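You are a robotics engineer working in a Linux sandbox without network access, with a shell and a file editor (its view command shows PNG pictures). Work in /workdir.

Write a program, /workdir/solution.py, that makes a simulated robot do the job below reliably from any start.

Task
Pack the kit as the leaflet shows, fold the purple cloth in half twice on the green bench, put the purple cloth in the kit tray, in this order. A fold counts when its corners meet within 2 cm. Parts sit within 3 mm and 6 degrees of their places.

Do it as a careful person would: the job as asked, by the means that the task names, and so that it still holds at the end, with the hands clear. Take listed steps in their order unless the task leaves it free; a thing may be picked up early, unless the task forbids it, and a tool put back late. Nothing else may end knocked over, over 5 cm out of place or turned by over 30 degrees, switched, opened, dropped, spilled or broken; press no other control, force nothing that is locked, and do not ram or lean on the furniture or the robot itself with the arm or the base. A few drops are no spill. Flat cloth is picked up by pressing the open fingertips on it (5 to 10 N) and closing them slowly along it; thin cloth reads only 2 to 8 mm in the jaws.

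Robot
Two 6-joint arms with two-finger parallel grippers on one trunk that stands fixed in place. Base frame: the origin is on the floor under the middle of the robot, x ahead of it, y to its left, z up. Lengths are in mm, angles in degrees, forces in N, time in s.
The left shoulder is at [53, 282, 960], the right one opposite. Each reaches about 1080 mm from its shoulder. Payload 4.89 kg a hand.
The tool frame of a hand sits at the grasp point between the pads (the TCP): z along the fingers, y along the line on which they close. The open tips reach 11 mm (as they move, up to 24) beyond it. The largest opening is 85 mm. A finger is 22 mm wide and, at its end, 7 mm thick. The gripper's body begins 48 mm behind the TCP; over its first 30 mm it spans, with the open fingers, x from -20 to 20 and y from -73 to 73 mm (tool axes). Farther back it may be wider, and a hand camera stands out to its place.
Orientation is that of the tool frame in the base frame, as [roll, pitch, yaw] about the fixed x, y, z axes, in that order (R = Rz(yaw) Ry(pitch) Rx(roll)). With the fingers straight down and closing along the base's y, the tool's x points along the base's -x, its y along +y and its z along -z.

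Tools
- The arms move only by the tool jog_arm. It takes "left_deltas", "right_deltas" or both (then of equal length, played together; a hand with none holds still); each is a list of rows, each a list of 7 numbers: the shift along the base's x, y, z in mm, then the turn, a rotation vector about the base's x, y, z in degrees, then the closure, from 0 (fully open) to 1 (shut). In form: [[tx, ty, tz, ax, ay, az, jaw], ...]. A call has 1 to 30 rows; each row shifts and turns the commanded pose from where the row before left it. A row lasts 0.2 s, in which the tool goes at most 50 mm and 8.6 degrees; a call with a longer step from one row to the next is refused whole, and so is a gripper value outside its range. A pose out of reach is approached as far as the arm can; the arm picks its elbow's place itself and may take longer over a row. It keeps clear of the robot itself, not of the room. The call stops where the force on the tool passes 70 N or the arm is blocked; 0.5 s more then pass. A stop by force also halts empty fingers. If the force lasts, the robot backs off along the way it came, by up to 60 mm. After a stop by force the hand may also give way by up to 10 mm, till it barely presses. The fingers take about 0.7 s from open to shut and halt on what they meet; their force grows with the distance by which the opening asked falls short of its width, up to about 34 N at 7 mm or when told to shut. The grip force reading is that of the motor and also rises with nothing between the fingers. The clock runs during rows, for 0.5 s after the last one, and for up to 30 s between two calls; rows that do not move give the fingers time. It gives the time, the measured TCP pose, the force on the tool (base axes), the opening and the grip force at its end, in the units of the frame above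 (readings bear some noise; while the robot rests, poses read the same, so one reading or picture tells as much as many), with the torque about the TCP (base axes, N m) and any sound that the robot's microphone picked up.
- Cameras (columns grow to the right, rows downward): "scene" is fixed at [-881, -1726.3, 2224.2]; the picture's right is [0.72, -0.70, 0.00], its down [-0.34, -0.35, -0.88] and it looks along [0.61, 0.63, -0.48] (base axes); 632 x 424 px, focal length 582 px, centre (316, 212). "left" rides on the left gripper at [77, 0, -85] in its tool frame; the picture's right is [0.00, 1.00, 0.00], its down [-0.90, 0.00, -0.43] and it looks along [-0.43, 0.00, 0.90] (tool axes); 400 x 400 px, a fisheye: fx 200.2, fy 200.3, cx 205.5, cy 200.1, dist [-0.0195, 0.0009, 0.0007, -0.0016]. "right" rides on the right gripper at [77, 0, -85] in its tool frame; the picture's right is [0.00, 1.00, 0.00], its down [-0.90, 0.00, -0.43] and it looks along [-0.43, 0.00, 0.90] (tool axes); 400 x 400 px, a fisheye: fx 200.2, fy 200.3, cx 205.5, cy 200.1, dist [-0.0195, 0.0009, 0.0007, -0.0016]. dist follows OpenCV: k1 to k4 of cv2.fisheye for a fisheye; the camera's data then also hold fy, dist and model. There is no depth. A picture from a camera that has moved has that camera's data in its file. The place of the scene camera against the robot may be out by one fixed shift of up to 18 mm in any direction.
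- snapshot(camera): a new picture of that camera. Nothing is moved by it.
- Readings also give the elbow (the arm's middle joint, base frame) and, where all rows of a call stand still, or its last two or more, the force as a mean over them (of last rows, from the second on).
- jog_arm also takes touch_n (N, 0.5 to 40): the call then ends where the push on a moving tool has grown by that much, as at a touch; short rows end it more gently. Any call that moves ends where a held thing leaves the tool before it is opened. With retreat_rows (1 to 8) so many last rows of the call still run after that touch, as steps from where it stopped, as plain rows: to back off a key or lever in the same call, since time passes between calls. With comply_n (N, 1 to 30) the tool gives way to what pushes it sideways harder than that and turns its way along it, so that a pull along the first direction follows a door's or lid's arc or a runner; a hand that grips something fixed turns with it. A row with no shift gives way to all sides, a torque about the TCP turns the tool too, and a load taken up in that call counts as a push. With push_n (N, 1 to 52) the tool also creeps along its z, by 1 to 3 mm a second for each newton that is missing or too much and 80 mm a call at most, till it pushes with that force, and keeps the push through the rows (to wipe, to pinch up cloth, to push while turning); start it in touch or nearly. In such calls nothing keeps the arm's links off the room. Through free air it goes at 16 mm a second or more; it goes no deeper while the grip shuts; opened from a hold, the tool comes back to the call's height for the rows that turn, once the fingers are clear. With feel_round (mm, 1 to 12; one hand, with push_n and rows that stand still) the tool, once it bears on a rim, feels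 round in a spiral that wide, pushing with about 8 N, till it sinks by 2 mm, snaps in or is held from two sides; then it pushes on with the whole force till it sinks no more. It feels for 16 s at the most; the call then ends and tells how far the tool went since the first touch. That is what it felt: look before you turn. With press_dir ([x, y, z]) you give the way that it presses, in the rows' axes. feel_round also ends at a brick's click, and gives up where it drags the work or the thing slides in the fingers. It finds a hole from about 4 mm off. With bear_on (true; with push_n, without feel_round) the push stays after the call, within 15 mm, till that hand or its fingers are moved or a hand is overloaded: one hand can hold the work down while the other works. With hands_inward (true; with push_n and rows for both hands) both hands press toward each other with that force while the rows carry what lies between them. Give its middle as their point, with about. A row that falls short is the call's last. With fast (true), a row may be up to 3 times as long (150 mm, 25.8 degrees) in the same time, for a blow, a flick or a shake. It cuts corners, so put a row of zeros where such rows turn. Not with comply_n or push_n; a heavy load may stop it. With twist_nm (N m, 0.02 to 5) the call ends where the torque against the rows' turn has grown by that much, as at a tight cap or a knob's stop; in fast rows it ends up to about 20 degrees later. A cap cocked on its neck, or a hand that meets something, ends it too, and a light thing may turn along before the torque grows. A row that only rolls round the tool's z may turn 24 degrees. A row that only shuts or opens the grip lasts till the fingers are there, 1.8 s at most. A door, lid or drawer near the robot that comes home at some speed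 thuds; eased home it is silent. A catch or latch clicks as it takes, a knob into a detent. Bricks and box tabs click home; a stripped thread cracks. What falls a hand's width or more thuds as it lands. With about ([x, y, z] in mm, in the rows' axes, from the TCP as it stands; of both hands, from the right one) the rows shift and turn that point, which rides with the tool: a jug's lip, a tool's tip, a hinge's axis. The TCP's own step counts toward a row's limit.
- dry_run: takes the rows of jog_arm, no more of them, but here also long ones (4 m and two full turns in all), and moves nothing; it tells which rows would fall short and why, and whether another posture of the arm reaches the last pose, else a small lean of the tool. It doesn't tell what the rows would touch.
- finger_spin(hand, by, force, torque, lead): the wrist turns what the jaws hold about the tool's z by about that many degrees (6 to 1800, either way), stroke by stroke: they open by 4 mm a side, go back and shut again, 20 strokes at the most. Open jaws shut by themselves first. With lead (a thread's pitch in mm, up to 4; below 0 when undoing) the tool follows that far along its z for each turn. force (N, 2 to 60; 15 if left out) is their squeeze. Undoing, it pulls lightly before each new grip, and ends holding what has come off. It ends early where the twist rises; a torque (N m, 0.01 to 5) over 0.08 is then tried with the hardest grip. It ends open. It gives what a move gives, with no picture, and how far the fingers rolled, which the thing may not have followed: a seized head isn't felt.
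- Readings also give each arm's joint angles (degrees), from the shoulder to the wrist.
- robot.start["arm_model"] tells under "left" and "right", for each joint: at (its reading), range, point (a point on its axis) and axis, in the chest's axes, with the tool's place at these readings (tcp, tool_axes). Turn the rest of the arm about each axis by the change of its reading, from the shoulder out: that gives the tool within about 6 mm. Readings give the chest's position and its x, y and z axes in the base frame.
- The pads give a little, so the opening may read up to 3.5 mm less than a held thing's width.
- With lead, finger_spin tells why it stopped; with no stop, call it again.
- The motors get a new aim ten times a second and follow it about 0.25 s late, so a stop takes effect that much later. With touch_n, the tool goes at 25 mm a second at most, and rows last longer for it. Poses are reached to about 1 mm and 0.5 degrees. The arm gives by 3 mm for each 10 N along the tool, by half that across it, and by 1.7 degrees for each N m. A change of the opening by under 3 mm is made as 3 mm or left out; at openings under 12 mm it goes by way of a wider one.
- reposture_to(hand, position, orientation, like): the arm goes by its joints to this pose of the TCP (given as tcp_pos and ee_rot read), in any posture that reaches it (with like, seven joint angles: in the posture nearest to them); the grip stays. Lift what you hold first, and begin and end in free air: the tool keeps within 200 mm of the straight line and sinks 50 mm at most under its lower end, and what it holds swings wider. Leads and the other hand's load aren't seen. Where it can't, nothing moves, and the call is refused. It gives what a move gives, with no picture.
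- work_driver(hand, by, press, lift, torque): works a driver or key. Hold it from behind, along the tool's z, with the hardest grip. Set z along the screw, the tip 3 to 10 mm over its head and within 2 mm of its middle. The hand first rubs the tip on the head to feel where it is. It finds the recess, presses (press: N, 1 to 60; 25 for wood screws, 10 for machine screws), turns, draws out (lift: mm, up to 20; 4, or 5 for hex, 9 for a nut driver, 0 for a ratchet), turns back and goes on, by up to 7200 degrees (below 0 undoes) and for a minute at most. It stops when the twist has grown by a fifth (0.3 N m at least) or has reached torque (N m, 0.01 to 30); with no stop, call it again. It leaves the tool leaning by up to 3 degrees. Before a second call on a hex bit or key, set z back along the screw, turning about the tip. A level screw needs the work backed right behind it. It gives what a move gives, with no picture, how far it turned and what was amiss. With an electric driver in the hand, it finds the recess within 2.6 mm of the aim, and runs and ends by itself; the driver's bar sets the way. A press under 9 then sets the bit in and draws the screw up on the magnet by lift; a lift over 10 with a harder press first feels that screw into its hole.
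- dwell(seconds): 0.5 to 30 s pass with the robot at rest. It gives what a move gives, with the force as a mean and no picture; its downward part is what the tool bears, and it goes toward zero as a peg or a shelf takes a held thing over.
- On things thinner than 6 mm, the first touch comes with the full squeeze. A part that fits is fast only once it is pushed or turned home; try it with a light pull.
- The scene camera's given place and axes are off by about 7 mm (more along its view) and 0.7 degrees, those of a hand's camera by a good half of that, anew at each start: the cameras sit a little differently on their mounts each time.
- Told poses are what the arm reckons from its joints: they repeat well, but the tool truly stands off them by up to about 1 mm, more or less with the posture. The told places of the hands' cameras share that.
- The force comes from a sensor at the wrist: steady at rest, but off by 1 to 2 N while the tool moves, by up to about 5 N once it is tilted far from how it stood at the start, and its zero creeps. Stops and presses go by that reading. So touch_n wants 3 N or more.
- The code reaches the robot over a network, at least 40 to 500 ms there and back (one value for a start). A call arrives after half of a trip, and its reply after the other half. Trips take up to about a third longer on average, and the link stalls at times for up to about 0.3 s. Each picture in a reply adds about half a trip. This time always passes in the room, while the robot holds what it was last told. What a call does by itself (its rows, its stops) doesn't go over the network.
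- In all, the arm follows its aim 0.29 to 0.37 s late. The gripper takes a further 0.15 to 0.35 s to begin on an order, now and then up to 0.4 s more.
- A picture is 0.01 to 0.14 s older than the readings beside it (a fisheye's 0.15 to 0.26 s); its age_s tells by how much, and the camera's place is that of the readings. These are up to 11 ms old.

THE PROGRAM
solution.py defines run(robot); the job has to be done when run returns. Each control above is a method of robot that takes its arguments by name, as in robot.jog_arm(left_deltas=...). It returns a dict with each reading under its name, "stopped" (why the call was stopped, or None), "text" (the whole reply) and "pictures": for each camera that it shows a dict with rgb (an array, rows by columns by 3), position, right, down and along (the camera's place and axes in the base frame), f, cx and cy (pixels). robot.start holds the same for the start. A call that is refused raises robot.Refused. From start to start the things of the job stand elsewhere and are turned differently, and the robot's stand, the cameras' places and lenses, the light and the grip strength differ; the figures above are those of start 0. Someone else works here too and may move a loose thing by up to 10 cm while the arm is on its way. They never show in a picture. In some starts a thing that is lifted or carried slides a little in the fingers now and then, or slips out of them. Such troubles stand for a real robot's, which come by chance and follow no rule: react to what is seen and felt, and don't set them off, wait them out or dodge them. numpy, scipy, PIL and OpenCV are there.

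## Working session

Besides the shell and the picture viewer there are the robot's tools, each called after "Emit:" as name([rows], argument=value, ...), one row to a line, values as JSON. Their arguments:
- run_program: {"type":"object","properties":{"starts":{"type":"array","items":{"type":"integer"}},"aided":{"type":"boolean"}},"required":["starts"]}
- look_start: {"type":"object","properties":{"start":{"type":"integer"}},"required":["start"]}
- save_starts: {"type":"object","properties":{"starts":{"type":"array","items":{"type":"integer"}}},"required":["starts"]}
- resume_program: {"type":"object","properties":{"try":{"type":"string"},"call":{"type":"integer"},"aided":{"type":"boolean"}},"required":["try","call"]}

Start 0 reads:
time: 0.0
left_tcp_pos: [636.6, 258.0, 1038.8]
left_ee_rot: [180.0, 0.1, -180.0]
left_contact_force: [0.0, 0.0, 0.0]
left_wrist_torque: [0.0, 0.0, 0.0]
left_finger_gap: 85.3
left_grip_force: 0.0
left_joint angles: [2.7, 13.9, 0.0, 89.7, 103.7, 90.0, 2.8]
left_elbow: [161.1, 408.0, 1373.0]
right_tcp_pos: [630.7, -251.9, 1010.9]
right_ee_rot: [-180.0, 0.0, 180.0]
right_contact_force: [0.0, 0.0, 0.0]
right_wrist_torque: [0.0, 0.0, 0.0]
right_finger_gap: 85.3
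right_grip_force: 0.0
right_joint angles: [3.4, 14.5, 0.0, 93.1, 107.6, 90.0, 3.4]
right_elbow: [164.9, -406.9, 1372.0]
chest position: [-0.0, 0.1, 959.9]
chest axes: [[1.0, -0.0004, 0.0], [0.0004, 1.0, 0.0], [0.0, 0.0, 1.0]]
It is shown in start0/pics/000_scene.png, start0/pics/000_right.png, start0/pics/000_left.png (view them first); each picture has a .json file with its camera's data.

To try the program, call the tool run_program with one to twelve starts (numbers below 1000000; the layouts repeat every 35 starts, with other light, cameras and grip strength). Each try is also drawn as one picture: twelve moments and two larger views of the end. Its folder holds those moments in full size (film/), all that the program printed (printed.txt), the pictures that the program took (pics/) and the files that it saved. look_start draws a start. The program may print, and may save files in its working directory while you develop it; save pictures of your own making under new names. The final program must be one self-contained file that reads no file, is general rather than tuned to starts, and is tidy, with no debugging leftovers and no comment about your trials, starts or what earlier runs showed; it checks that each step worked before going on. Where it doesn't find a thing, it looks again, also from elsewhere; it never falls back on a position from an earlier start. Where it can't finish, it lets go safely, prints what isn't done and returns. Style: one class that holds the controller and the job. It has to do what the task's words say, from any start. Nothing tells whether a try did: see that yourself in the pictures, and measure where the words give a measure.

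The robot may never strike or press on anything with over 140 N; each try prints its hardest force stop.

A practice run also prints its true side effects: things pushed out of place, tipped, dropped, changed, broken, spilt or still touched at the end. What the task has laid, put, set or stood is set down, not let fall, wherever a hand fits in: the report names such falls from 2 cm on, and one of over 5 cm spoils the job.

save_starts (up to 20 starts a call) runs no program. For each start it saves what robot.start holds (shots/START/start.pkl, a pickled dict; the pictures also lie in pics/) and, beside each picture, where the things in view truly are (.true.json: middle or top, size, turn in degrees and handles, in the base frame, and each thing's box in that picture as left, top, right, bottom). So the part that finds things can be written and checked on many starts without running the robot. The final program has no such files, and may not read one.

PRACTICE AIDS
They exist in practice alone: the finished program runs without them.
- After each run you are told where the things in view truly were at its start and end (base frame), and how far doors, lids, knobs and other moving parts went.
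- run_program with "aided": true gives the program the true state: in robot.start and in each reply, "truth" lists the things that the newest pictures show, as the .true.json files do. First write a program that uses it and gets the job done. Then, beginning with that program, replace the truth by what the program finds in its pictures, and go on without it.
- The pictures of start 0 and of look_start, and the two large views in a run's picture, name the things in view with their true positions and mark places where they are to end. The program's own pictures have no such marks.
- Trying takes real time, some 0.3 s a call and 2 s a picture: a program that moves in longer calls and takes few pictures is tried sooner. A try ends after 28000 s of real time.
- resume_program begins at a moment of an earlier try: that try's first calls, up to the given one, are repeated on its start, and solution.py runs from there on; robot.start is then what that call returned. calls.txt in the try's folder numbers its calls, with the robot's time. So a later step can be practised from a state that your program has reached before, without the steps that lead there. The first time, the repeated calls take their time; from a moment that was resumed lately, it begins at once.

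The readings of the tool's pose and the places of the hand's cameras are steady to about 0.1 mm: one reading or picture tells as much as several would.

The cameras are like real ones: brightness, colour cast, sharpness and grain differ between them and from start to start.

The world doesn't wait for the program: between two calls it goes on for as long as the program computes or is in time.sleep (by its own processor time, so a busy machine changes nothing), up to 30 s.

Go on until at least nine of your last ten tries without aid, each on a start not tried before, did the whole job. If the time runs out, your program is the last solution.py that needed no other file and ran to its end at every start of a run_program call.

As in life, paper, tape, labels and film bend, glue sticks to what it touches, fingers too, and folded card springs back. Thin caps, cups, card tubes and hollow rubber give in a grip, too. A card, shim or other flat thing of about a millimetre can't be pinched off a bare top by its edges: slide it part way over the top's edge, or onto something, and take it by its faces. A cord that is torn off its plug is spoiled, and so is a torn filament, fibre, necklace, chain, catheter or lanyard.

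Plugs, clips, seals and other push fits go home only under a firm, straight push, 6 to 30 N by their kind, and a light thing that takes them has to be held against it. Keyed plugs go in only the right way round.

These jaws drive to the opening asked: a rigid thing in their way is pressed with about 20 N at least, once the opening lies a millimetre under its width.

```bash
cd /workdir; ls -laR . | head -50; cat start0/pics/*.json; nproc; free -g; python3 -V
```

```text
.:
total 16
drwxr-xr-x  4 agent agent 4096 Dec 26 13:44 .
drwxr-xr-x 22 root  root  4096 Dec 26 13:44 ..
drwxr-xr-x  2 agent agent 4096 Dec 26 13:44 pics
drwxr-xr-x  3 agent agent 4096 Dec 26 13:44 start0

./pics:
total 8
drwxr-xr-x 2 agent agent 4096 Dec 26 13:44 .
drwxr-xr-x 4 agent agent 4096 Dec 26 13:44 ..

./start0:
total 12
drwxr-xr-x 3 agent agent 4096 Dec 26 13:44 .
drwxr-xr-x 4 agent agent 4096 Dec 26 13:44 ..
drwxr-xr-x 2 agent agent 4096 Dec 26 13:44 pics

./start0/pics:
total 872
drwxr-xr-x 2 agent agent   4096 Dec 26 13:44 .
drwxr-xr-x 3 agent agent   4096 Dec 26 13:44 ..
-rw-r--r-- 1 agent agent    270 Jan  1  1970 000_left.json
-rw-r--r-- 1 agent agent 254793 Jan  1  1970 000_left.png
-rw-r--r-- 1 agent agent    273 Jan  1  1970 000_right.json
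-rw-r--r-- 1 agent agent 231176 Jan  1  1970 000_right.png
-rw-r--r-- 1 agent agent    198 Jan  1  1970 000_scene.json
-rw-r--r-- 1 agent agent 380142 Jan  1  1970 000_scene.png
{"position": [558.8, 258.4, 1122.8], "right": [0.0003, 1.0, 0.0005], "down": [0.9015, -0.0006, 0.4326], "along": [0.4326, 0.0004, -0.9015], "f": 200.2, "cx": 205.5, "cy": 200.1, "fy": 200.3, "dist": [-0.0195, 0.0009, 0.0007, -0.0016], "model": "fisheye", "age_s": 0.183}{"position": [553.8, -251.3, 1095.4], "right": [0.0005, 1.0, -0.0007], "down": [0.9024, -0.0001, 0.4309], "along": [0.4309, -0.0008, -0.9024], "f": 200.2, "cx": 205.5, "cy": 200.1, "fy": 200.3, "dist": [-0.0195, 0.0009, 0.0007, -0.0016], "model": "fisheye", "age_s": 0.229}{"position": [-881.0, -1726.3, 2224.2], "right": [0.7172, -0.6969, 0.0], "down": [-0.3353, -0.3451, -0.8766], "along": [0.6109, 0.6287, -0.4811], "f": 582.5, "cx": 316.0, "cy": 212.0, "age_s": 0.07}2
               total        used        free      shared  buff/cache   available
Mem:               3           0           3           0           0           3
Swap:              0           0           0
Python 3.13.15
```

View /workdir/start0/pics/000_scene.png

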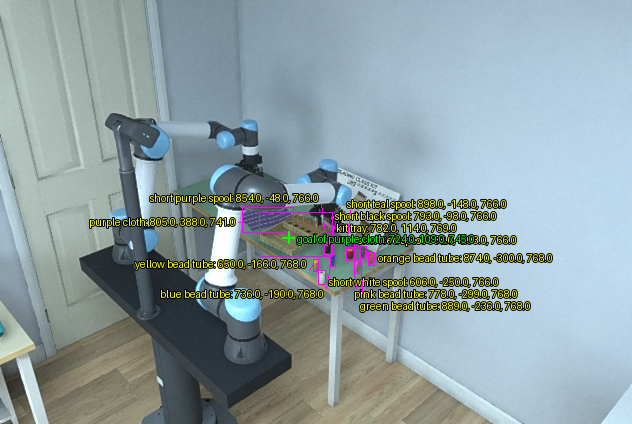

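View /workdir/start0/pics/000_right.png

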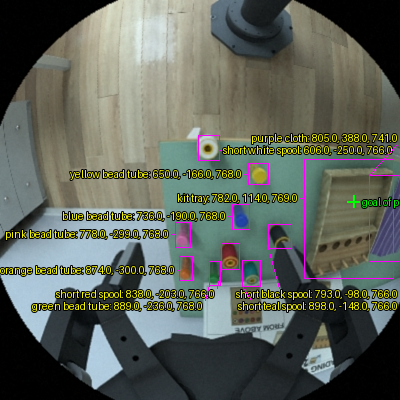

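View /workdir/start0/pics/000_left.png

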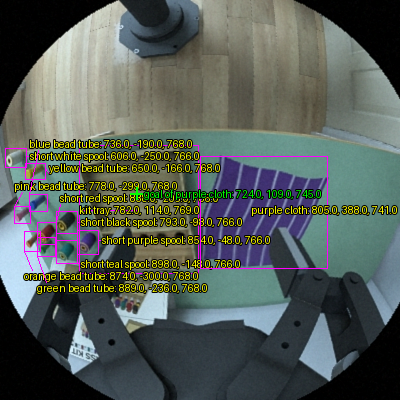

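Emit:
save_starts(starts=[0,1,2,3,4,5,6,7,8,9,10,11,12,13,14,15,16,17,18,19])

```text
shots/0: start.pkl, pics/000_scene.true.json, pics/000_right.true.json, pics/000_left.true.json
shots/1: start.pkl, pics/000_scene.true.json, pics/000_right.true.json, pics/000_left.true.json
shots/2: start.pkl, pics/000_scene.true.json, pics/000_right.true.json, pics/000_left.true.json
shots/3: start.pkl, pics/000_scene.true.json, pics/000_right.true.json, pics/000_left.true.json
shots/4: start.pkl, pics/000_scene.true.json, pics/000_right.true.json, pics/000_left.true.json
shots/5: start.pkl, pics/000_scene.true.json, pics/000_right.true.json, pics/000_left.true.json
shots/6: start.pkl, pics/000_scene.true.json, pics/000_right.true.json, pics/000_left.true.json
shots/7: start.pkl, pics/000_scene.true.json, pics/000_right.true.json, pics/000_left.true.json
shots/8: start.pkl, pics/000_scene.true.json, pics/000_right.true.json, pics/000_left.true.json
shots/9: start.pkl, pics/000_scene.true.json, pics/000_right.true.json, pics/000_left.true.json
shots/10: start.pkl, pics/000_scene.true.json, pics/000_right.true.json, pics/000_left.true.json
shots/11: start.pkl, pics/000_scene.true.json, pics/000_right.true.json, pics/000_left.true.json
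shots/12: start.pkl, pics/000_scene.true.json, pics/000_right.true.json, pics/000_left.true.json
shots/13: start.pkl, pics/000_scene.true.json, pics/000_right.true.json, pics/000_left.true.json
shots/14: start.pkl, pics/000_scene.true.json, pics/000_right.true.json, pics/000_left.true.json
shots/15: start.pkl, pics/000_scene.true.json, pics/000_right.true.json, pics/000_left.true.json
shots/16: start.pkl, pics/000_scene.true.json, pics/000_right.true.json, pics/000_left.true.json
shots/17: start.pkl, pics/000_scene.true.json, pics/000_right.true.json, pics/000_left.true.json
shots/18: start.pkl, pics/000_scene.true.json, pics/000_right.true.json, pics/000_left.true.json
shots/19: start.pkl, pics/000_scene.true.json, pics/000_right.true.json, pics/000_left.true.json
```

Emit:
save_starts(starts=[20,21,22,23,24,25,26,27,28,29,30,31,32,33,34,35,36])

```text
shots/20: start.pkl, pics/000_scene.true.json, pics/000_right.true.json, pics/000_left.true.json
shots/21: start.pkl, pics/000_scene.true.json, pics/000_right.true.json, pics/000_left.true.json
shots/22: start.pkl, pics/000_scene.true.json, pics/000_right.true.json, pics/000_left.true.json
shots/23: start.pkl, pics/000_scene.true.json, pics/000_right.true.json, pics/000_left.true.json
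shots/24: start.pkl, pics/000_scene.true.json, pics/000_right.true.json, pics/000_left.true.json
shots/25: start.pkl, pics/000_scene.true.json, pics/000_right.true.json, pics/000_left.true.json
shots/26: start.pkl, pics/000_scene.true.json, pics/000_right.true.json, pics/000_left.true.json
shots/27: start.pkl, pics/000_scene.true.json, pics/000_right.true.json, pics/000_left.true.json
shots/28: start.pkl, pics/000_scene.true.json, pics/000_right.true.json, pics/000_left.true.json
shots/29: start.pkl, pics/000_scene.true.json, pics/000_right.true.json, pics/000_left.true.json
shots/30: start.pkl, pics/000_scene.true.json, pics/000_right.true.json, pics/000_left.true.json
shots/31: start.pkl, pics/000_scene.true.json, pics/000_right.true.json, pics/000_left.true.json
shots/32: start.pkl, pics/000_scene.true.json, pics/000_right.true.json, pics/000_left.true.json
shots/33: start.pkl, pics/000_scene.true.json, pics/000_right.true.json, pics/000_left.true.json
shots/34: start.pkl, pics/000_scene.true.json, pics/000_right.true.json, pics/000_left.true.json
shots/35: start.pkl, pics/000_scene.true.json, pics/000_right.true.json, pics/000_left.true.json
shots/36: start.pkl, pics/000_scene.true.json, pics/000_right.true.json, pics/000_left.true.json
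```

```bash
cd /workdir; ls -R shots/0; cat shots/0/pics/000_scene.true.json; echo; python3 -c "
import pickle
s=pickle.load(open('shots/0/start.pkl','rb'))
for k,v in s.items():
    if k=='pictures':
        for c,p in v.items(): print(c,{a:(b.shape if a=='rgb' else b) for a,b in p.items()})
    else: print(k,repr(v))
"; pip list 2>/dev/null
```

```text
shots/0:
pics
start.pkl

shots/0/pics:
000_left.json
000_left.png
000_left.true.json
000_right.json
000_right.png
000_right.true.json
000_scene.json
000_scene.png
000_scene.true.json
{"time_s": 0.0, "things": [{"name": "kit tray", "centre": [782.0, 114.0, 769.0], "size": [224.0, 290.0, 58.0], "yaw": -85.0, "tilt": 0, "foot_top_z": [740.0, 798.0], "box": [259, 212, 332, 256]}, {"name": "short black spool", "centre": [793.0, -98.0, 766.0], "size": [34.0, 34.0, 52.0], "yaw": 95.0, "tilt": 0, "foot_top_z": [740.0, 792.0], "box": [324, 242, 331, 255]}, {"name": "short red spool", "centre": [838.0, -203.0, 766.0], "size": [34.0, 34.0, 52.0], "yaw": -81.0, "tilt": 0, "foot_top_z": [740.0, 792.0], "box": [346, 247, 354, 260]}, {"name": "short teal spool", "centre": [898.0, -148.0, 766.0], "size": [34.0, 34.0, 52.0], "yaw": 91.0, "tilt": 0, "foot_top_z": [740.0, 792.0], "box": [347, 238, 354, 248]}, {"name": "short purple spool", "centre": [854.0, -48.0, 766.0], "size": [34.0, 34.0, 52.0], "yaw": 89.0, "tilt": 0, "foot_top_z": [740.0, 792.0], "box": [325, 233, 332, 245]}, {"name": "short white spool", "centre": [606.0, -250.0, 766.0], "size": [34.0, 34.0, 52.0], "yaw": 70.0, "tilt": 0, "foot_top_z": [740.0, 792.0], "box": [318, 270, 325, 284]}, {"name": "yellow bead tube", "centre": [650.0, -166.0, 768.0], "size": [24.0, 24.0, 56.0], "yaw": -62.0, "tilt": 0, "foot_top_z": [740.0, 796.0], "box": [313, 259, 318, 271]}, {"name": "pink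 bead tube", "centre": [778.0, -299.0, 768.0], "size": [24.0, 24.0, 56.0], "yaw": 33.0, "tilt": 0, "foot_top_z": [740.0, 796.0], "box": [354, 260, 359, 273]}, {"name": "blue bead tube", "centre": [736.0, -190.0, 768.0], "size": [24.0, 24.0, 56.0], "yaw": -5.0, "tilt": 0, "foot_top_z": [740.0, 796.0], "box": [330, 254, 335, 266]}, {"name": "orange bead tube", "centre": [874.0, -300.0, 768.0], "size": [24.0, 24.0, 56.0], "yaw": 96.0, "tilt": 0, "foot_top_z": [740.0, 796.0], "box": [368, 252, 374, 265]}, {"name": "green bead tube", "centre": [889.0, -236.0, 768.0], "size": [24.0, 24.0, 56.0], "yaw": 24.0, "tilt": 0, "foot_top_z": [740.0, 796.0], "box": [360, 246, 366, 258]}, {"name": "purple cloth", "centre": [805.0, 388.0, 741.0], "corners": [[910.0, 244.0, 741.0], [950.0, 498.0, 741.0], [689.0, 545.0, 741.0], [650.0, 287.0, 741.0]], "top_z": 744.0, "own_corners": [[689.0, 545.0, 741.0], [650.0, 287.0, 741.0], [910.0, 244.0, 741.0], [950.0, 498.0, 741.0]], "lies_open": 1.0, "box": [242, 207, 293, 232]}, {"name": "green bench", "top": [875.0, 310.0, 740.0], "size": [1280.0, 530.0], "yaw": -90.0}, {"name": "kit tray", "top": [724.0, 109.0, 745.0], "size": [212.0, 160.0], "yaw": -85.0}]}
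stopped None
text 'time: 0.0\nleft_tcp_pos: [636.6, 258.0, 1038.8]\nleft_ee_rot: [180.0, 0.1, -180.0]\nleft_contact_force: [0.0, 0.0, 0.0]\nleft_wrist_torque: [0.0, 0.0, 0.0]\nleft_finger_gap: 85.3\nleft_grip_force: 0.0\nleft_joint angles: [2.7, 13.9, 0.0, 89.7, 103.7, 90.0, 2.8]\nleft_elbow: [161.1, 408.0, 1373.0]\nright_tcp_pos: [630.7, -251.9, 1010.9]\nright_ee_rot: [-180.0, 0.0, 180.0]\nright_contact_force: [0.0, 0.0, 0.0]\nright_wrist_torque: [0.0, 0.0, 0.0]\nright_finger_gap: 85.3\nright_grip_force: 0.0\nright_joint angles: [3.4, 14.5, 0.0, 93.1, 107.6, 90.0, 3.4]\nright_elbow: [164.9, -406.9, 1372.0]\nchest position: [-0.0, 0.1, 959.9]\nchest axes: [[1.0, -0.0004, 0.0], [0.0004, 1.0, 0.0], [0.0, 0.0, 1.0]]'
time 0.0
left_tcp_pos [636.6, 258.0, 1038.8]
left_ee_rot [180.0, 0.1, -180.0]
left_contact_force [0.0, 0.0, 0.0]
left_wrist_torque [0.0, 0.0, 0.0]
left_finger_gap 85.3
left_grip_force 0.0
left_joint angles [2.7, 13.9, 0.0, 89.7, 103.7, 90.0, 2.8]
left_elbow [161.1, 408.0, 1373.0]
right_tcp_pos [630.7, -251.9, 1010.9]
right_ee_rot [-180.0, 0.0, 180.0]
right_contact_force [0.0, 0.0, 0.0]
right_wrist_torque [0.0, 0.0, 0.0]
right_finger_gap 85.3
right_grip_force 0.0
right_joint angles [3.4, 14.5, 0.0, 93.1, 107.6, 90.0, 3.4]
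right_elbow [164.9, -406.9, 1372.0]
chest position [-0.0, 0.1, 959.9]
chest axes [[1.0, -0.0004, 0.0], [0.0004, 1.0, 0.0], [0.0, 0.0, 1.0]]
scene {'position': array([ -881. , -1726.3,  2224.2]), 'right': array([ 0.7172, -0.6969,  0.    ]), 'down': array([-0.3353, -0.3451, -0.8766]), 'along': array([ 0.6109,  0.6287, -0.4811]), 'f': 582.5, 'cx': 316.0, 'cy': 212.0, 'age_s': 0.07, 'rgb': (424, 632, 3)}
right {'position': array([ 553.8, -251.3, 1095.4]), 'right': array([ 5.e-04,  1.e+00, -7.e-04]), 'down': array([ 9.024e-01, -1.000e-04,  4.309e-01]), 'along': array([ 4.309e-01, -8.000e-04, -9.024e-01]), 'f': 200.2, 'cx': 205.5, 'cy': 200.1, 'fy': 200.3, 'dist': array([-0.0195,  0.0009,  0.0007, -0.0016]), 'model': 'fisheye', 'age_s': 0.229, 'rgb': (400, 400, 3)}
left {'position': array([ 558.8,  258.4, 1122.8]), 'right': array([3.e-04, 1.e+00, 5.e-04]), 'down': array([ 9.015e-01, -6.000e-04,  4.326e-01]), 'along': array([ 4.326e-01,  4.000e-04, -9.015e-01]), 'f': 200.2, 'cx': 205.5, 'cy': 200.1, 'fy': 200.3, 'dist': array([-0.0195,  0.0009,  0.0007, -0.0016]), 'model': 'fisheye', 'age_s': 0.183, 'rgb': (400, 400, 3)}
arm_model {'left': {'at': [2.74, 13.85, 0.0, 89.73, 103.71, 90.01, 2.75], 'range': [[-170.0, 170.0], [-95.0, 112.0], [0.0, 0.0], [2.0, 164.0], [-66.0, 273.0], [-170.0, 170.0], [-175.0, 175.0]], 'point': [[60.0, 420.0, 0.0], [53.4, 282.2, 0.0], [53.4, 282.2, 0.0], [161.3, 408.1, 412.6], [541.9, 389.9, 320.6], [535.9, 263.1, 320.6], [636.0, 258.3, 220.8]], 'axis': [[0.0, 0.0, -1.0], [0.0478, 0.9989, 0.0], [0.0, 0.0, 0.0], [0.0478, 0.9989, 0.0], [-0.0478, -0.9989, 0.0], [0.9989, -0.0478, 0.0022], [-0.0022, -0.0001, 1.0]], 'slides': [False, False, False, False, False, False, False], 'tcp': [636.3, 258.3, 78.8], 'tool_axes': [[-1.0, -0.0003, -0.0022], [-0.0003, 1.0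, 0.0001], [0.0022, 0.0001, -1.0]]}, 'right': {'at': [3.45, 14.47, 0.0, 93.13, 107.62, 90.05, 3.42], 'range': [[-170.0, 170.0], [-95.0, 112.0], [0.0, 0.0], [2.0, 164.0], [-66.0, 273.0], [-170.0, 170.0], [-175.0, 175.0]], 'point': [[60.0, -420.0, 0.0], [51.7, -282.3, 0.0], [51.7, -282.3, 0.0], [165.6, -406.6, 411.5], [538.6, -384.2, 292.9], [531.0, -257.4, 292.9], [630.8, -251.5, 193.0]], 'axis': [[0.0, 0.0, 1.0], [-0.0601, 0.9982, 0.0], [0.0, 0.0, 0.0], [-0.0601, 0.9982, 0.0], [0.0601, -0.9982, 0.0], [-0.9982, -0.0601, -0.0002], [0.0003, -0.0008, -1.0]], 'slides': [False, False, False, False, False, False, False], 'tcp': [630.8, -251.6, 50.9], 'tool_axes': [[-1.0, -0.0005, -0.0003], [-0.0005, 1.0, -0.0008], [0.0003, -0.0008, -1.0]]}}
```

```bash
cd /workdir; mkdir -p tools tmp; cat > tools/mont.py <<'E'
import sys
from PIL import Image, ImageDraw
def mont(files,out,cols,scale=1,crop=None,labels=None):
    ims=[Image.open(f).convert('RGB') if isinstance(f,str) else Image.fromarray(f) for f in files]
    if crop: ims=[i.crop(crop) for i in ims]
    if scale!=1: ims=[i.resize((int(i.width*scale),int(i.height*scale)),Image.BICUBIC) for i in ims]
    w=max(i.width for i in ims);h=max(i.height for i in ims)
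    rows=(len(ims)+cols-1)//cols
    M=Image.new('RGB',(w*cols,h*rows))
    for k,i in enumerate(ims):
        lab=labels[k] if labels else (files[k][-32:] if isinstance(files[k],str) else str(k))
        d=ImageDraw.Draw(i); d.text((3,3),str(lab),fill=(255,255,0))
        M.paste(i,(k%cols*w,k//cols*h))
    M.save(out)
if __name__=='__main__':
    mont(sys.argv[4:],sys.argv[1],int(sys.argv[2]),float(sys.argv[3]))
E
python3 tools/mont.py tmp/a.png 4 1 shots/{0,1,2,3,4,5}/pics/000_{right,left}.png
python3 tools/mont.py tmp/b.png 3 0.9 shots/{0,1,2,3,4,5,6,7,8}/pics/000_scene.png
python3 - <<'E'
import json
for s in range(37):
    T={}
    for c in ('scene','left','right'):
        for t in json.load(open(f'shots/{s}/pics/000_{c}.true.json'))['things']:
            T[t['name']+('^' if 'top' in t else '')]=t
    print('==',s)
    print('  ', '; '.join(f"{n} {[int(v) for v in t.get('centre',t.get('top'))]} {[int(v) for v in t.get('size',[])]} {t.get('yaw','')}" for n,t in T.items() if 'spool' not in n and 'tube' not in n))
    print('  ', '; '.join(f"{n.replace(' bead','')} {[int(v) for v in t['size'][1:]]}" for n,t in T.items() if 'spool'  in n or 'tube'  in n))
E
```

```text
== 0
   kit tray [782, 114, 769] [224, 290, 58] -85.0; purple cloth [805, 388, 741] [] ; green bench^ [875, 310, 740] [1280, 530] -90.0; kit tray^ [724, 109, 745] [212, 160] -85.0
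   short black spool [34, 52]; short red spool [34, 52]; short teal spool [34, 52]; short purple spool [34, 52]; short white spool [34, 52]; yellow tube [24, 56]; pink tube [24, 56]; blue tube [24, 56]; orange tube [24, 56]; green tube [24, 56]
== 1
   kit tray [843, 102, 769] [224, 290, 58] -89.0; purple cloth [845, 407, 741] [] ; green bench^ [925, 310, 740] [1280, 530] -90.0; kit tray^ [784, 101, 745] [212, 160] -89.0
   short black spool [34, 52]; short red spool [34, 52]; short teal spool [34, 52]; short purple spool [34, 52]; short white spool [34, 52]; yellow tube [24, 56]; pink tube [24, 56]; blue tube [24, 56]; orange tube [24, 56]; green tube [24, 56]
== 2
   kit tray [779, 111, 769] [224, 290, 58] -90.0; purple cloth [847, 415, 741] [] ; green bench^ [875, 310, 740] [1280, 530] -90.0; kit tray^ [720, 111, 745] [212, 160] -90.0
   short black spool [34, 52]; short red spool [34, 52]; short teal spool [34, 52]; short purple spool [34, 52]; short white spool [34, 52]; yellow tube [24, 56]; pink tube [24, 56]; blue tube [24, 56]; orange tube [24, 56]; green tube [24, 56]
== 3
   kit tray [780, 107, 769] [224, 290, 58] -92.0; purple cloth [833, 392, 741] [] ; green bench^ [875, 310, 740] [1280, 530] -90.0; kit tray^ [721, 109, 745] [212, 160] -92.0
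   short black spool [34, 52]; short red spool [34, 52]; short teal spool [34, 52]; short purple spool [34, 52]; short white spool [34, 52]; yellow tube [24, 56]; pink tube [24, 56]; blue tube [24, 56]; orange tube [24, 56]; green tube [24, 56]
== 4
   kit tray [783, 128, 769] [224, 290, 58] -90.0; purple cloth [797, 443, 741] [] ; green bench^ [875, 310, 740] [1280, 530] -90.0; kit tray^ [724, 128, 745] [212, 160] -90.0
   short black spool [34, 52]; short red spool [34, 52]; short teal spool [34, 52]; short purple spool [34, 52]; short white spool [34, 52]; yellow tube [24, 56]; pink tube [24, 56]; blue tube [24, 56]; orange tube [24, 56]; green tube [24, 56]
== 5
   kit tray [769, 120, 769] [224, 290, 58] -88.0; purple cloth [780, 447, 741] [] ; green bench^ [875, 310, 740] [1280, 530] -90.0; kit tray^ [711, 117, 745] [212, 160] -88.0
   short black spool [34, 52]; short red spool [34, 52]; short teal spool [34, 52]; short purple spool [34, 52]; short white spool [34, 52]; yellow tube [24, 56]; pink tube [24, 56]; blue tube [24, 56]; orange tube [24, 56]; green tube [24, 56]
== 6
   kit tray [830, 59, 769] [224, 290, 58] -89.0; purple cloth [851, 364, 741] [] ; green bench^ [925, 260, 740] [1280, 530] -90.0; kit tray^ [771, 58, 745] [212, 160] -89.0
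   short black spool [34, 52]; short red spool [34, 52]; short teal spool [34, 52]; short purple spool [34, 52]; short white spool [34, 52]; yellow tube [24, 56]; pink tube [24, 56]; blue tube [24, 56]; orange tube [24, 56]; green tube [24, 56]
== 7
   kit tray [823, 48, 769] [224, 290, 58] -86.0; purple cloth [868, 353, 741] [] ; green bench^ [925, 260, 740] [1280, 530] -90.0; kit tray^ [764, 44, 745] [212, 160] -86.0
   short black spool [34, 52]; short red spool [34, 52]; short teal spool [34, 52]; short purple spool [34, 52]; short white spool [34, 52]; yellow tube [24, 56]; pink tube [24, 56]; blue tube [24, 56]; orange tube [24, 56]; green tube [24, 56]
== 8
   kit tray [781, 61, 769] [224, 290, 58] -91.0; purple cloth [849, 367, 741] [] ; green bench^ [875, 260, 740] [1280, 530] -90.0; kit tray^ [722, 62, 745] [212, 160] -91.0
   short black spool [34, 52]; short red spool [34, 52]; short teal spool [34, 52]; short purple spool [34, 52]; short white spool [34, 52]; yellow tube [24, 56]; pink tube [24, 56]; blue tube [24, 56]; orange tube [24, 56]; green tube [24, 56]
== 9
   kit tray [763, 101, 769] [224, 290, 58] -89.0; purple cloth [825, 412, 741] [] ; green bench^ [875, 310, 740] [1280, 530] -90.0; kit tray^ [704, 100, 745] [212, 160] -89.0
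   short black spool [34, 52]; short red spool [34, 52]; short teal spool [34, 52]; short purple spool [34, 52]; short white spool [34, 52]; yellow tube [24, 56]; pink tube [24, 56]; blue tube [24, 56]; orange tube [24, 56]; green tube [24, 56]
== 10
   kit tray [791, 38, 769] [224, 290, 58] -93.0; purple cloth [824, 363, 741] [] ; green bench^ [875, 260, 740] [1280, 530] -90.0; kit tray^ [732, 41, 745] [212, 160] -93.0
   short black spool [34, 52]; short red spool [34, 52]; short teal spool [34, 52]; short purple spool [34, 52]; short white spool [34, 52]; yellow tube [24, 56]; pink tube [24, 56]; blue tube [24, 56]; orange tube [24, 56]; green tube [24, 56]
== 11
   kit tray [838, 61, 769] [224, 290, 58] -87.0; purple cloth [866, 339, 741] [] ; green bench^ [925, 260, 740] [1280, 530] -90.0; kit tray^ [779, 58, 745] [212, 160] -87.0
   short black spool [34, 52]; short red spool [34, 52]; short teal spool [34, 52]; short purple spool [34, 52]; short white spool [34, 52]; yellow tube [24, 56]; pink tube [24, 56]; blue tube [24, 56]; orange tube [24, 56]; green tube [24, 56]
== 12
   kit tray [835, 112, 769] [224, 290, 58] -92.0; purple cloth [848, 364, 741] [] ; green bench^ [925, 310, 740] [1280, 530] -90.0; kit tray^ [776, 114, 745] [212, 160] -92.0
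   short black spool [34, 52]; short red spool [34, 52]; short teal spool [34, 52]; short purple spool [34, 52]; short white spool [34, 52]; yellow tube [24, 56]; pink tube [24, 56]; blue tube [24, 56]; orange tube [24, 56]; green tube [24, 56]
== 13
   kit tray [783, 112, 769] [224, 290, 58] -88.0; purple cloth [789, 409, 741] [] ; green bench^ [875, 310, 740] [1280, 530] -90.0; kit tray^ [724, 111, 745] [212, 160] -88.0
   short black spool [34, 52]; short red spool [34, 52]; short teal spool [34, 52]; short purple spool [34, 52]; short white spool [34, 52]; yellow tube [24, 56]; pink tube [24, 56]; blue tube [24, 56]; orange tube [24, 56]; green tube [24, 56]
== 14
   kit tray [772, 44, 769] [224, 290, 58] -100.0; purple cloth [783, 332, 741] [] ; green bench^ [875, 260, 740] [1280, 530] -90.0; kit tray^ [714, 54, 745] [212, 160] -100.0
   short black spool [34, 52]; short red spool [34, 52]; short teal spool [34, 52]; short purple spool [34, 52]; short white spool [34, 52]; yellow tube [24, 56]; pink tube [24, 56]; blue tube [24, 56]; orange tube [24, 56]; green tube [24, 56]
== 15
   kit tray [786, 93, 769] [224, 290, 58] -96.0; purple cloth [808, 392, 741] [] ; green bench^ [875, 310, 740] [1280, 530] -90.0; kit tray^ [727, 99, 745] [212, 160] -96.0; class kit leaflet [1053, -50, 873] [420, 193, 265] -90.0
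   short black spool [34, 52]; short red spool [34, 52]; short teal spool [34, 52]; short purple spool [34, 52]; short white spool [34, 52]; yellow tube [24, 56]; pink tube [24, 56]; blue tube [24, 56]; orange tube [24, 56]; green tube [24, 56]
== 16
   kit tray [771, 57, 769] [224, 290, 58] -93.0; purple cloth [777, 360, 741] [] ; green bench^ [875, 260, 740] [1280, 530] -90.0; kit tray^ [712, 60, 745] [212, 160] -93.0; class kit leaflet [1053, -100, 873] [420, 193, 265] -90.0
   short black spool [34, 52]; short red spool [34, 52]; short teal spool [34, 52]; short purple spool [34, 52]; short white spool [34, 52]; yellow tube [24, 56]; pink tube [24, 56]; blue tube [24, 56]; orange tube [24, 56]; green tube [24, 56]
== 17
   kit tray [786, 123, 769] [224, 290, 58] -90.0; purple cloth [816, 399, 741] [] ; green bench^ [875, 310, 740] [1280, 530] -90.0; kit tray^ [727, 124, 745] [212, 160] -90.0
   short black spool [34, 52]; short red spool [34, 52]; short teal spool [34, 52]; short purple spool [34, 52]; short white spool [34, 52]; yellow tube [24, 56]; pink tube [24, 56]; blue tube [24, 56]; orange tube [24, 56]; green tube [24, 56]
== 18
   kit tray [831, 72, 769] [224, 290, 58] -92.0; purple cloth [872, 364, 741] [] ; green bench^ [925, 260, 740] [1280, 530] -90.0; kit tray^ [772, 74, 745] [212, 160] -92.0
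   short black spool [34, 52]; short red spool [34, 52]; short teal spool [34, 52]; short purple spool [34, 52]; short white spool [34, 52]; yellow tube [24, 56]; pink tube [24, 56]; blue tube [24, 56]; orange tube [24, 56]; green tube [24, 56]
== 19
   kit tray [794, 153, 769] [224, 290, 58] -89.0; purple cloth [820, 468, 741] [] ; green bench^ [875, 360, 740] [1280, 530] -90.0; kit tray^ [735, 152, 745] [212, 160] -89.0
   short black spool [34, 52]; short red spool [34, 52]; short teal spool [34, 52]; short purple spool [34, 52]; short white spool [34, 52]; yellow tube [24, 56]; pink tube [24, 56]; blue tube [24, 56]; orange tube [24, 56]; green tube [24, 56]
== 20
   kit tray [825, 70, 769] [224, 290, 58] -91.0; purple cloth [847, 385, 741] [] ; green bench^ [925, 260, 740] [1280, 530] -90.0; kit tray^ [766, 71, 745] [212, 160] -91.0
   short black spool [34, 52]; short red spool [34, 52]; short teal spool [34, 52]; short purple spool [34, 52]; short white spool [34, 52]; yellow tube [24, 56]; pink tube [24, 56]; blue tube [24, 56]; orange tube [24, 56]; green tube [24, 56]
== 21
   kit tray [772, 56, 769] [224, 290, 58] -94.0; purple cloth [789, 372, 741] [] ; green bench^ [875, 260, 740] [1280, 530] -90.0; kit tray^ [713, 61, 745] [212, 160] -94.0
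   short black spool [34, 52]; short red spool [34, 52]; short teal spool [34, 52]; short purple spool [34, 52]; short white spool [34, 52]; yellow tube [24, 56]; pink tube [24, 56]; blue tube [24, 56]; orange tube [24, 56]; green tube [24, 56]
== 22
   kit tray [789, 42, 769] [224, 290, 58] -92.0; purple cloth [814, 339, 741] [] ; green bench^ [875, 260, 740] [1280, 530] -90.0; kit tray^ [730, 44, 745] [212, 160] -92.0
   short black spool [34, 52]; short red spool [34, 52]; short teal spool [34, 52]; short purple spool [34, 52]; short white spool [34, 52]; yellow tube [24, 56]; pink tube [24, 56]; blue tube [24, 56]; orange tube [24, 56]; green tube [24, 56]
== 23
   kit tray [814, 53, 769] [224, 290, 58] -90.0; purple cloth [803, 316, 741] [] ; green bench^ [925, 260, 740] [1280, 530] -90.0; kit tray^ [755, 53, 745] [212, 160] -90.0
   short black spool [34, 52]; short red spool [34, 52]; short teal spool [34, 52]; short purple spool [34, 52]; short white spool [34, 52]; yellow tube [24, 56]; pink tube [24, 56]; blue tube [24, 56]; orange tube [24, 56]; green tube [24, 56]
== 24
   kit tray [782, 113, 769] [224, 290, 58] -91.0; purple cloth [793, 403, 741] [] ; green bench^ [875, 310, 740] [1280, 530] -90.0; kit tray^ [723, 114, 745] [212, 160] -91.0
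   short black spool [34, 52]; short red spool [34, 52]; short teal spool [34, 52]; short purple spool [34, 52]; short white spool [34, 52]; yellow tube [24, 56]; pink tube [24, 56]; blue tube [24, 56]; orange tube [24, 56]; green tube [24, 56]
== 25
   kit tray [821, 39, 769] [224, 290, 58] -92.0; purple cloth [806, 372, 741] [] ; green bench^ [925, 260, 740] [1280, 530] -90.0; kit tray^ [762, 41, 745] [212, 160] -92.0
   short black spool [34, 52]; short red spool [34, 52]; short teal spool [34, 52]; short purple spool [34, 52]; short white spool [34, 52]; yellow tube [24, 56]; pink tube [24, 56]; blue tube [24, 56]; orange tube [24, 56]; green tube [24, 56]
== 26
   kit tray [792, 72, 769] [224, 290, 58] -91.0; purple cloth [856, 343, 741] [] ; green bench^ [875, 260, 740] [1280, 530] -90.0; kit tray^ [733, 74, 745] [212, 160] -91.0
   short black spool [34, 52]; short red spool [34, 52]; short teal spool [34, 52]; short purple spool [34, 52]; short white spool [34, 52]; yellow tube [24, 56]; pink tube [24, 56]; blue tube [24, 56]; orange tube [24, 56]; green tube [24, 56]
== 27
   kit tray [783, 138, 769] [224, 290, 58] -89.0; purple cloth [785, 463, 741] [] ; green bench^ [875, 360, 740] [1280, 530] -90.0; kit tray^ [724, 137, 745] [212, 160] -89.0
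   short black spool [34, 52]; short red spool [34, 52]; short teal spool [34, 52]; short purple spool [34, 52]; short white spool [34, 52]; yellow tube [24, 56]; pink tube [24, 56]; blue tube [24, 56]; orange tube [24, 56]; green tube [24, 56]
== 28
   kit tray [817, 42, 769] [224, 290, 58] -87.0; purple cloth [864, 376, 741] [] ; green bench^ [925, 260, 740] [1280, 530] -90.0; kit tray^ [758, 39, 745] [212, 160] -87.0
   short black spool [34, 52]; short red spool [34, 52]; short teal spool [34, 52]; short purple spool [34, 52]; short white spool [34, 52]; yellow tube [24, 56]; pink tube [24, 56]; blue tube [24, 56]; orange tube [24, 56]; green tube [24, 56]
== 29
   kit tray [770, 111, 769] [224, 290, 58] -92.0; purple cloth [800, 409, 741] [] ; green bench^ [875, 310, 740] [1280, 530] -90.0; kit tray^ [711, 112, 745] [212, 160] -92.0
   short black spool [34, 52]; short red spool [34, 52]; short teal spool [34, 52]; short purple spool [34, 52]; short white spool [34, 52]; yellow tube [24, 56]; pink tube [24, 56]; blue tube [24, 56]; orange tube [24, 56]; green tube [24, 56]
== 30
   kit tray [789, 61, 769] [224, 290, 58] -94.0; purple cloth [795, 362, 741] [] ; green bench^ [875, 260, 740] [1280, 530] -90.0; kit tray^ [730, 65, 745] [212, 160] -94.0
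   short black spool [34, 52]; short red spool [34, 52]; short teal spool [34, 52]; short purple spool [34, 52]; short white spool [34, 52]; yellow tube [24, 56]; pink tube [24, 56]; blue tube [24, 56]; orange tube [24, 56]; green tube [24, 56]
== 31
   kit tray [815, 64, 769] [224, 290, 58] 85.0; purple cloth [816, 399, 741] [] ; green bench^ [925, 260, 740] [1280, 530] -90.0; kit tray^ [874, 59, 745] [212, 160] 85.0
   short black spool [34, 52]; short red spool [34, 52]; short teal spool [34, 52]; short purple spool [34, 52]; short white spool [34, 52]; yellow tube [24, 56]; pink tube [24, 56]; blue tube [24, 56]; orange tube [24, 56]; green tube [24, 56]
== 32
   kit tray [780, 91, 769] [224, 290, 58] -90.0; purple cloth [847, 419, 741] [] ; green bench^ [875, 310, 740] [1280, 530] -90.0; kit tray^ [721, 91, 745] [212, 160] -90.0
   short black spool [34, 52]; short red spool [34, 52]; short teal spool [34, 52]; short purple spool [34, 52]; short white spool [34, 52]; yellow tube [24, 56]; pink tube [24, 56]; blue tube [24, 56]; orange tube [24, 56]; green tube [24, 56]
== 33
   kit tray [829, 66, 769] [224, 290, 58] -94.0; purple cloth [842, 373, 741] [] ; green bench^ [925, 260, 740] [1280, 530] -90.0; kit tray^ [770, 70, 745] [212, 160] -94.0
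   short black spool [34, 52]; short red spool [34, 52]; short teal spool [34, 52]; short purple spool [34, 52]; short white spool [34, 52]; yellow tube [24, 56]; pink tube [24, 56]; blue tube [24, 56]; orange tube [24, 56]; green tube [24, 56]
== 34
   kit tray [780, 122, 769] [224, 290, 58] -90.0; purple cloth [825, 390, 741] [] ; green bench^ [875, 310, 740] [1280, 530] -90.0; kit tray^ [721, 122, 745] [212, 160] -90.0
   short black spool [34, 52]; short red spool [34, 52]; short teal spool [34, 52]; short purple spool [34, 52]; short white spool [34, 52]; yellow tube [24, 56]; pink tube [24, 56]; blue tube [24, 56]; orange tube [24, 56]; green tube [24, 56]
== 35
   kit tray [782, 114, 769] [224, 290, 58] -85.0; purple cloth [805, 388, 741] [] ; green bench^ [875, 310, 740] [1280, 530] -90.0; kit tray^ [724, 109, 745] [212, 160] -85.0
   short black spool [34, 52]; short red spool [34, 52]; short teal spool [34, 52]; short purple spool [34, 52]; short white spool [34, 52]; yellow tube [24, 56]; pink tube [24, 56]; blue tube [24, 56]; orange tube [24, 56]; green tube [24, 56]
== 36
   kit tray [843, 102, 769] [224, 290, 58] -89.0; purple cloth [845, 407, 741] [] ; green bench^ [925, 310, 740] [1280, 530] -90.0; kit tray^ [784, 101, 745] [212, 160] -89.0
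   short black spool [34, 52]; short red spool [34, 52]; short teal spool [34, 52]; short purple spool [34, 52]; short white spool [34, 52]; yellow tube [24, 56]; pink tube [24, 56]; blue tube [24, 56]; orange tube [24, 56]; green tube [24, 56]
```

View /workdir/tmp/a.png

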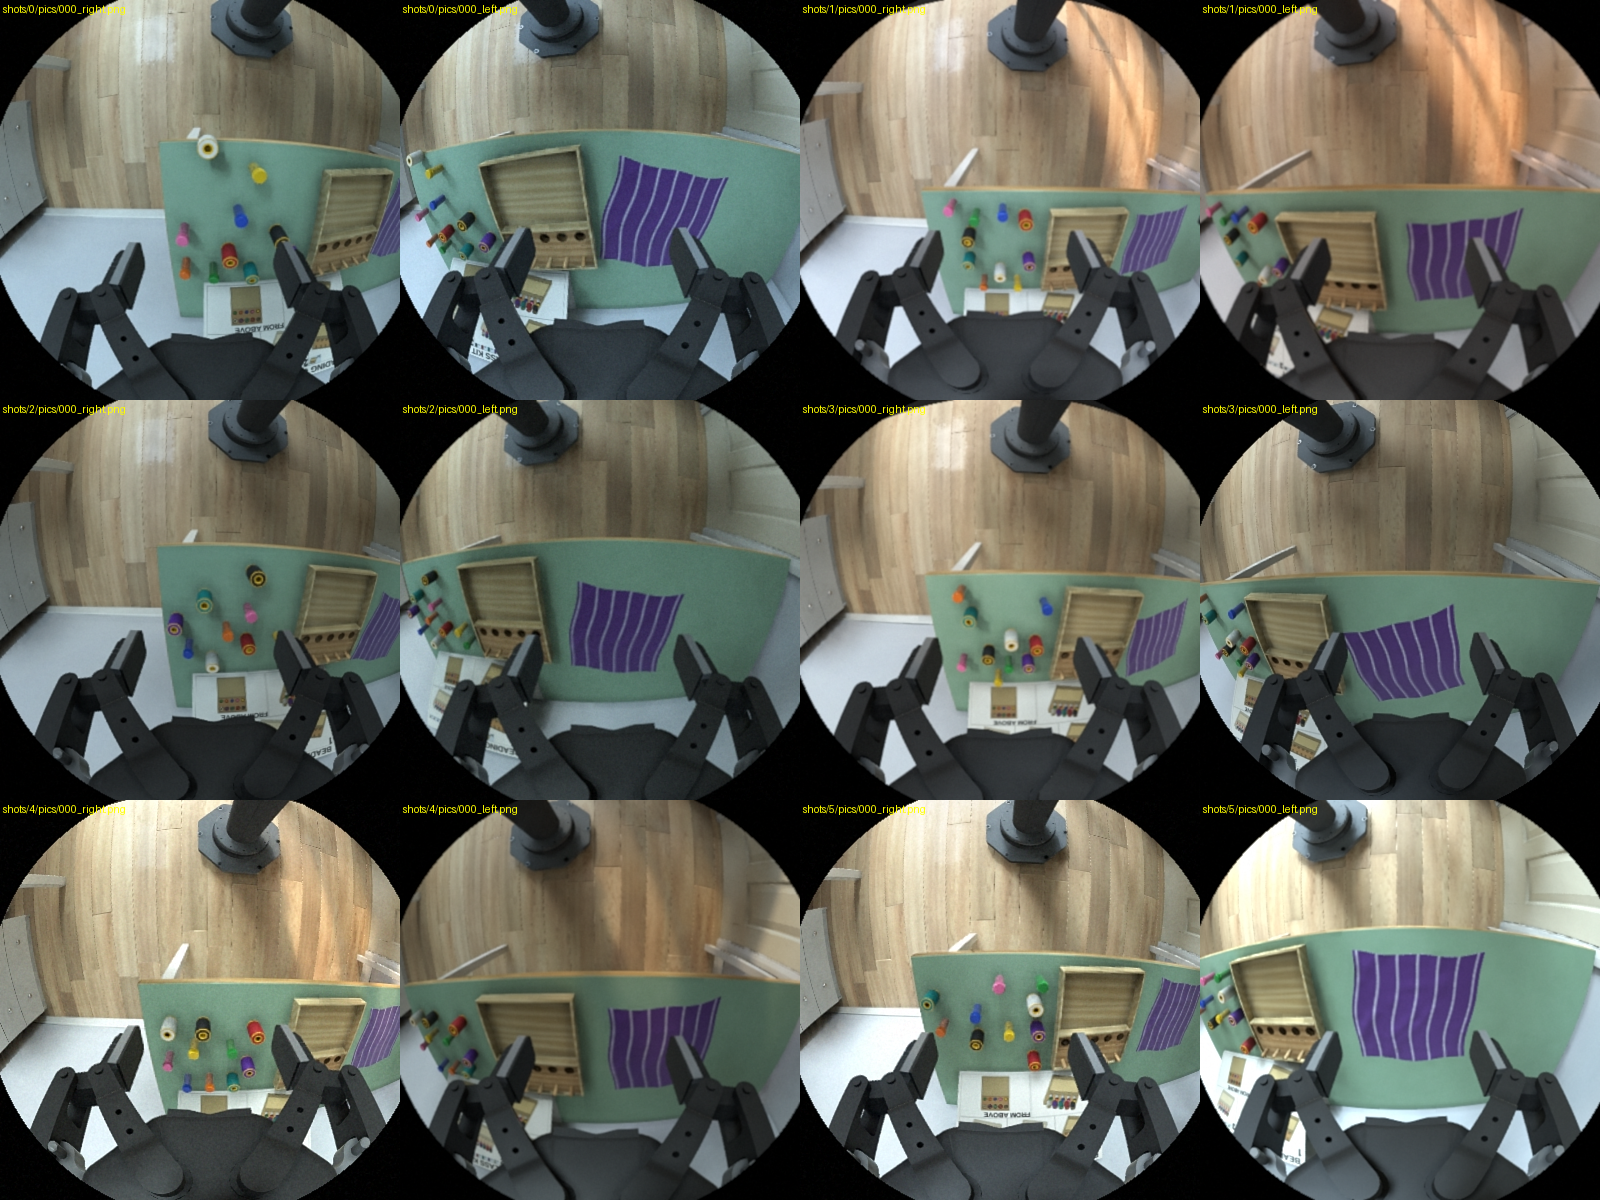

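View /workdir/tmp/b.png

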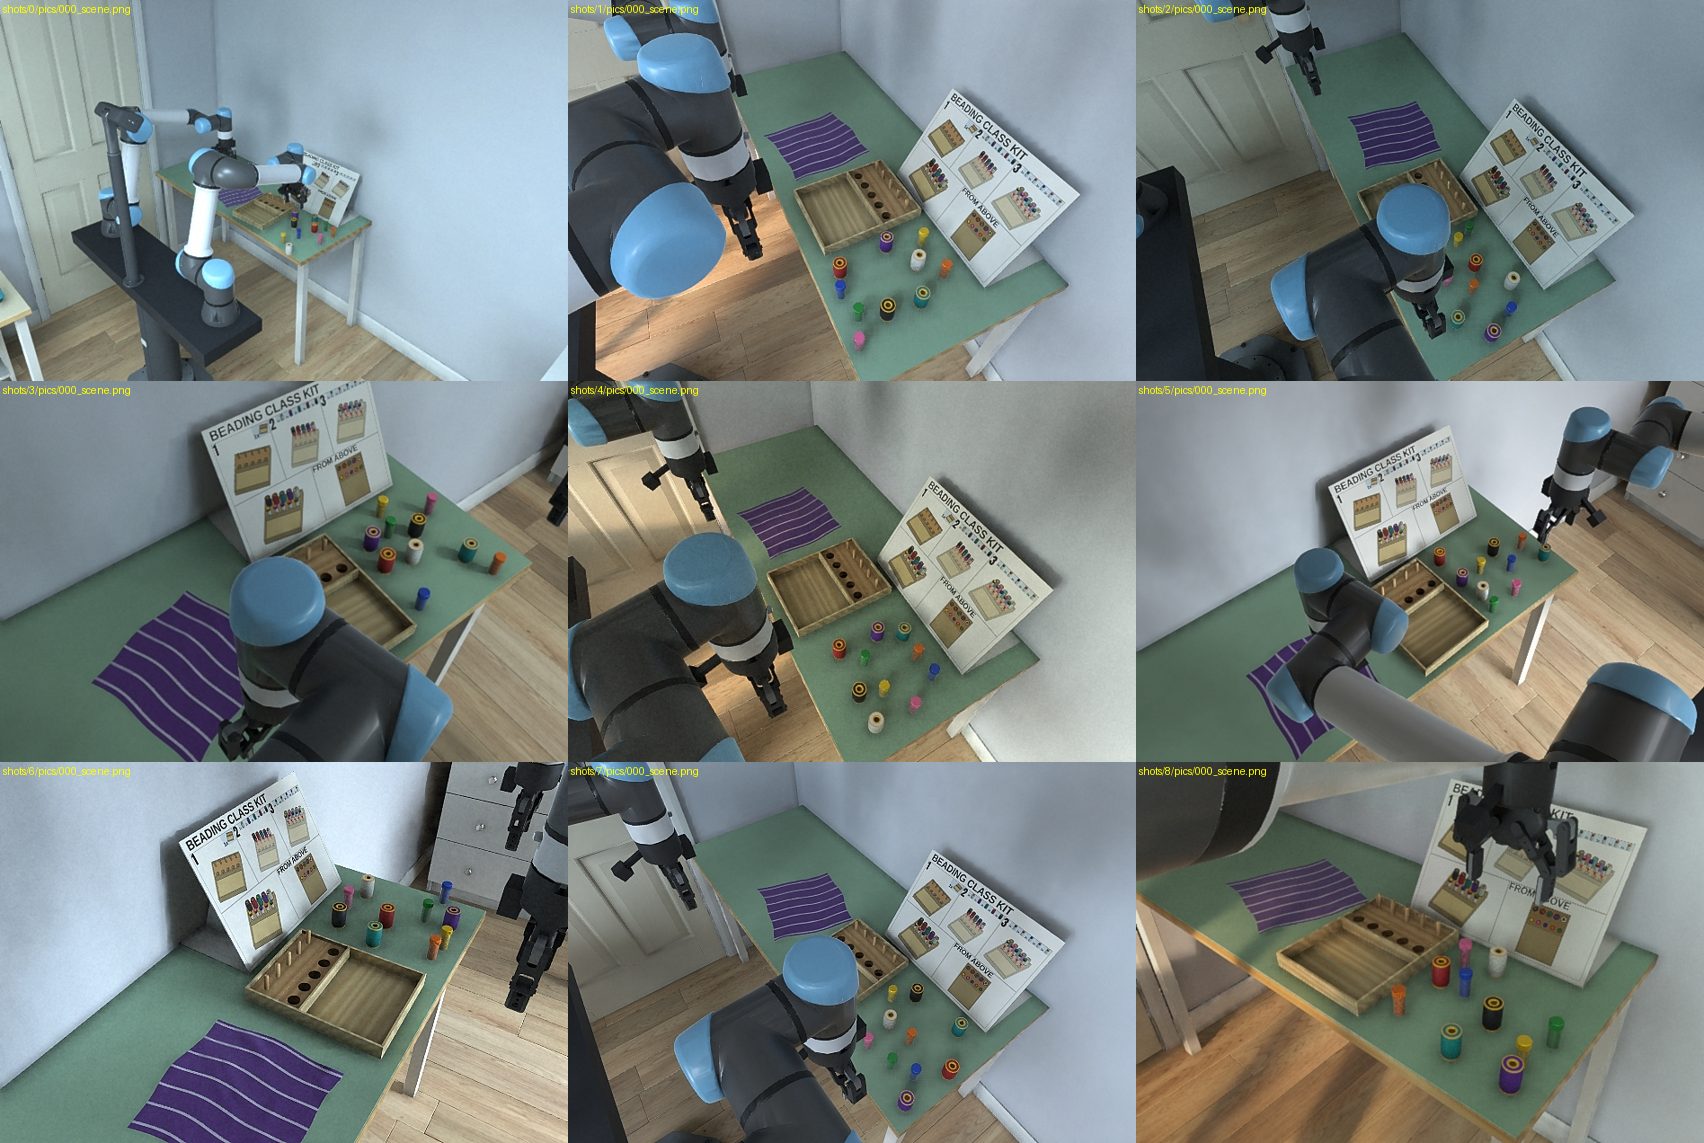

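```bash
cd /workdir; python3 tools/mont.py tmp/b.png 4 0.75 shots/{9,10,11,12,13,14,15,16,17,18,19,20,21,22,23,24,25,26,27,28}/pics/000_scene.png; python3 - <<'E'
from PIL import Image
a=Image.open('shots/3/pics/000_scene.png').crop((210,0,450,200)).resize((960,800),Image.LANCZOS)
b=Image.open('shots/6/pics/000_scene.png').crop((190,0,430,240)).resize((800,800),Image.LANCZOS)
M=Image.new('RGB',(1760,800));M.paste(a,(0,0));M.paste(b,(960,0));M.save('tmp/a.png')
E
cat shots/15/pics/000_scene.true.json | python3 -m json.tool | grep -A28 leaflet | tr -d ' \n'
```

```text
"name":"classkitleaflet","centre":[1053.0,-50.0,873.0],"size":[420.0,193.0,265.0],"yaw":-90.0,"tilt":0,"foot_top_z":[740.0,1005.0],"box":[196,30,352,224]}]}
```

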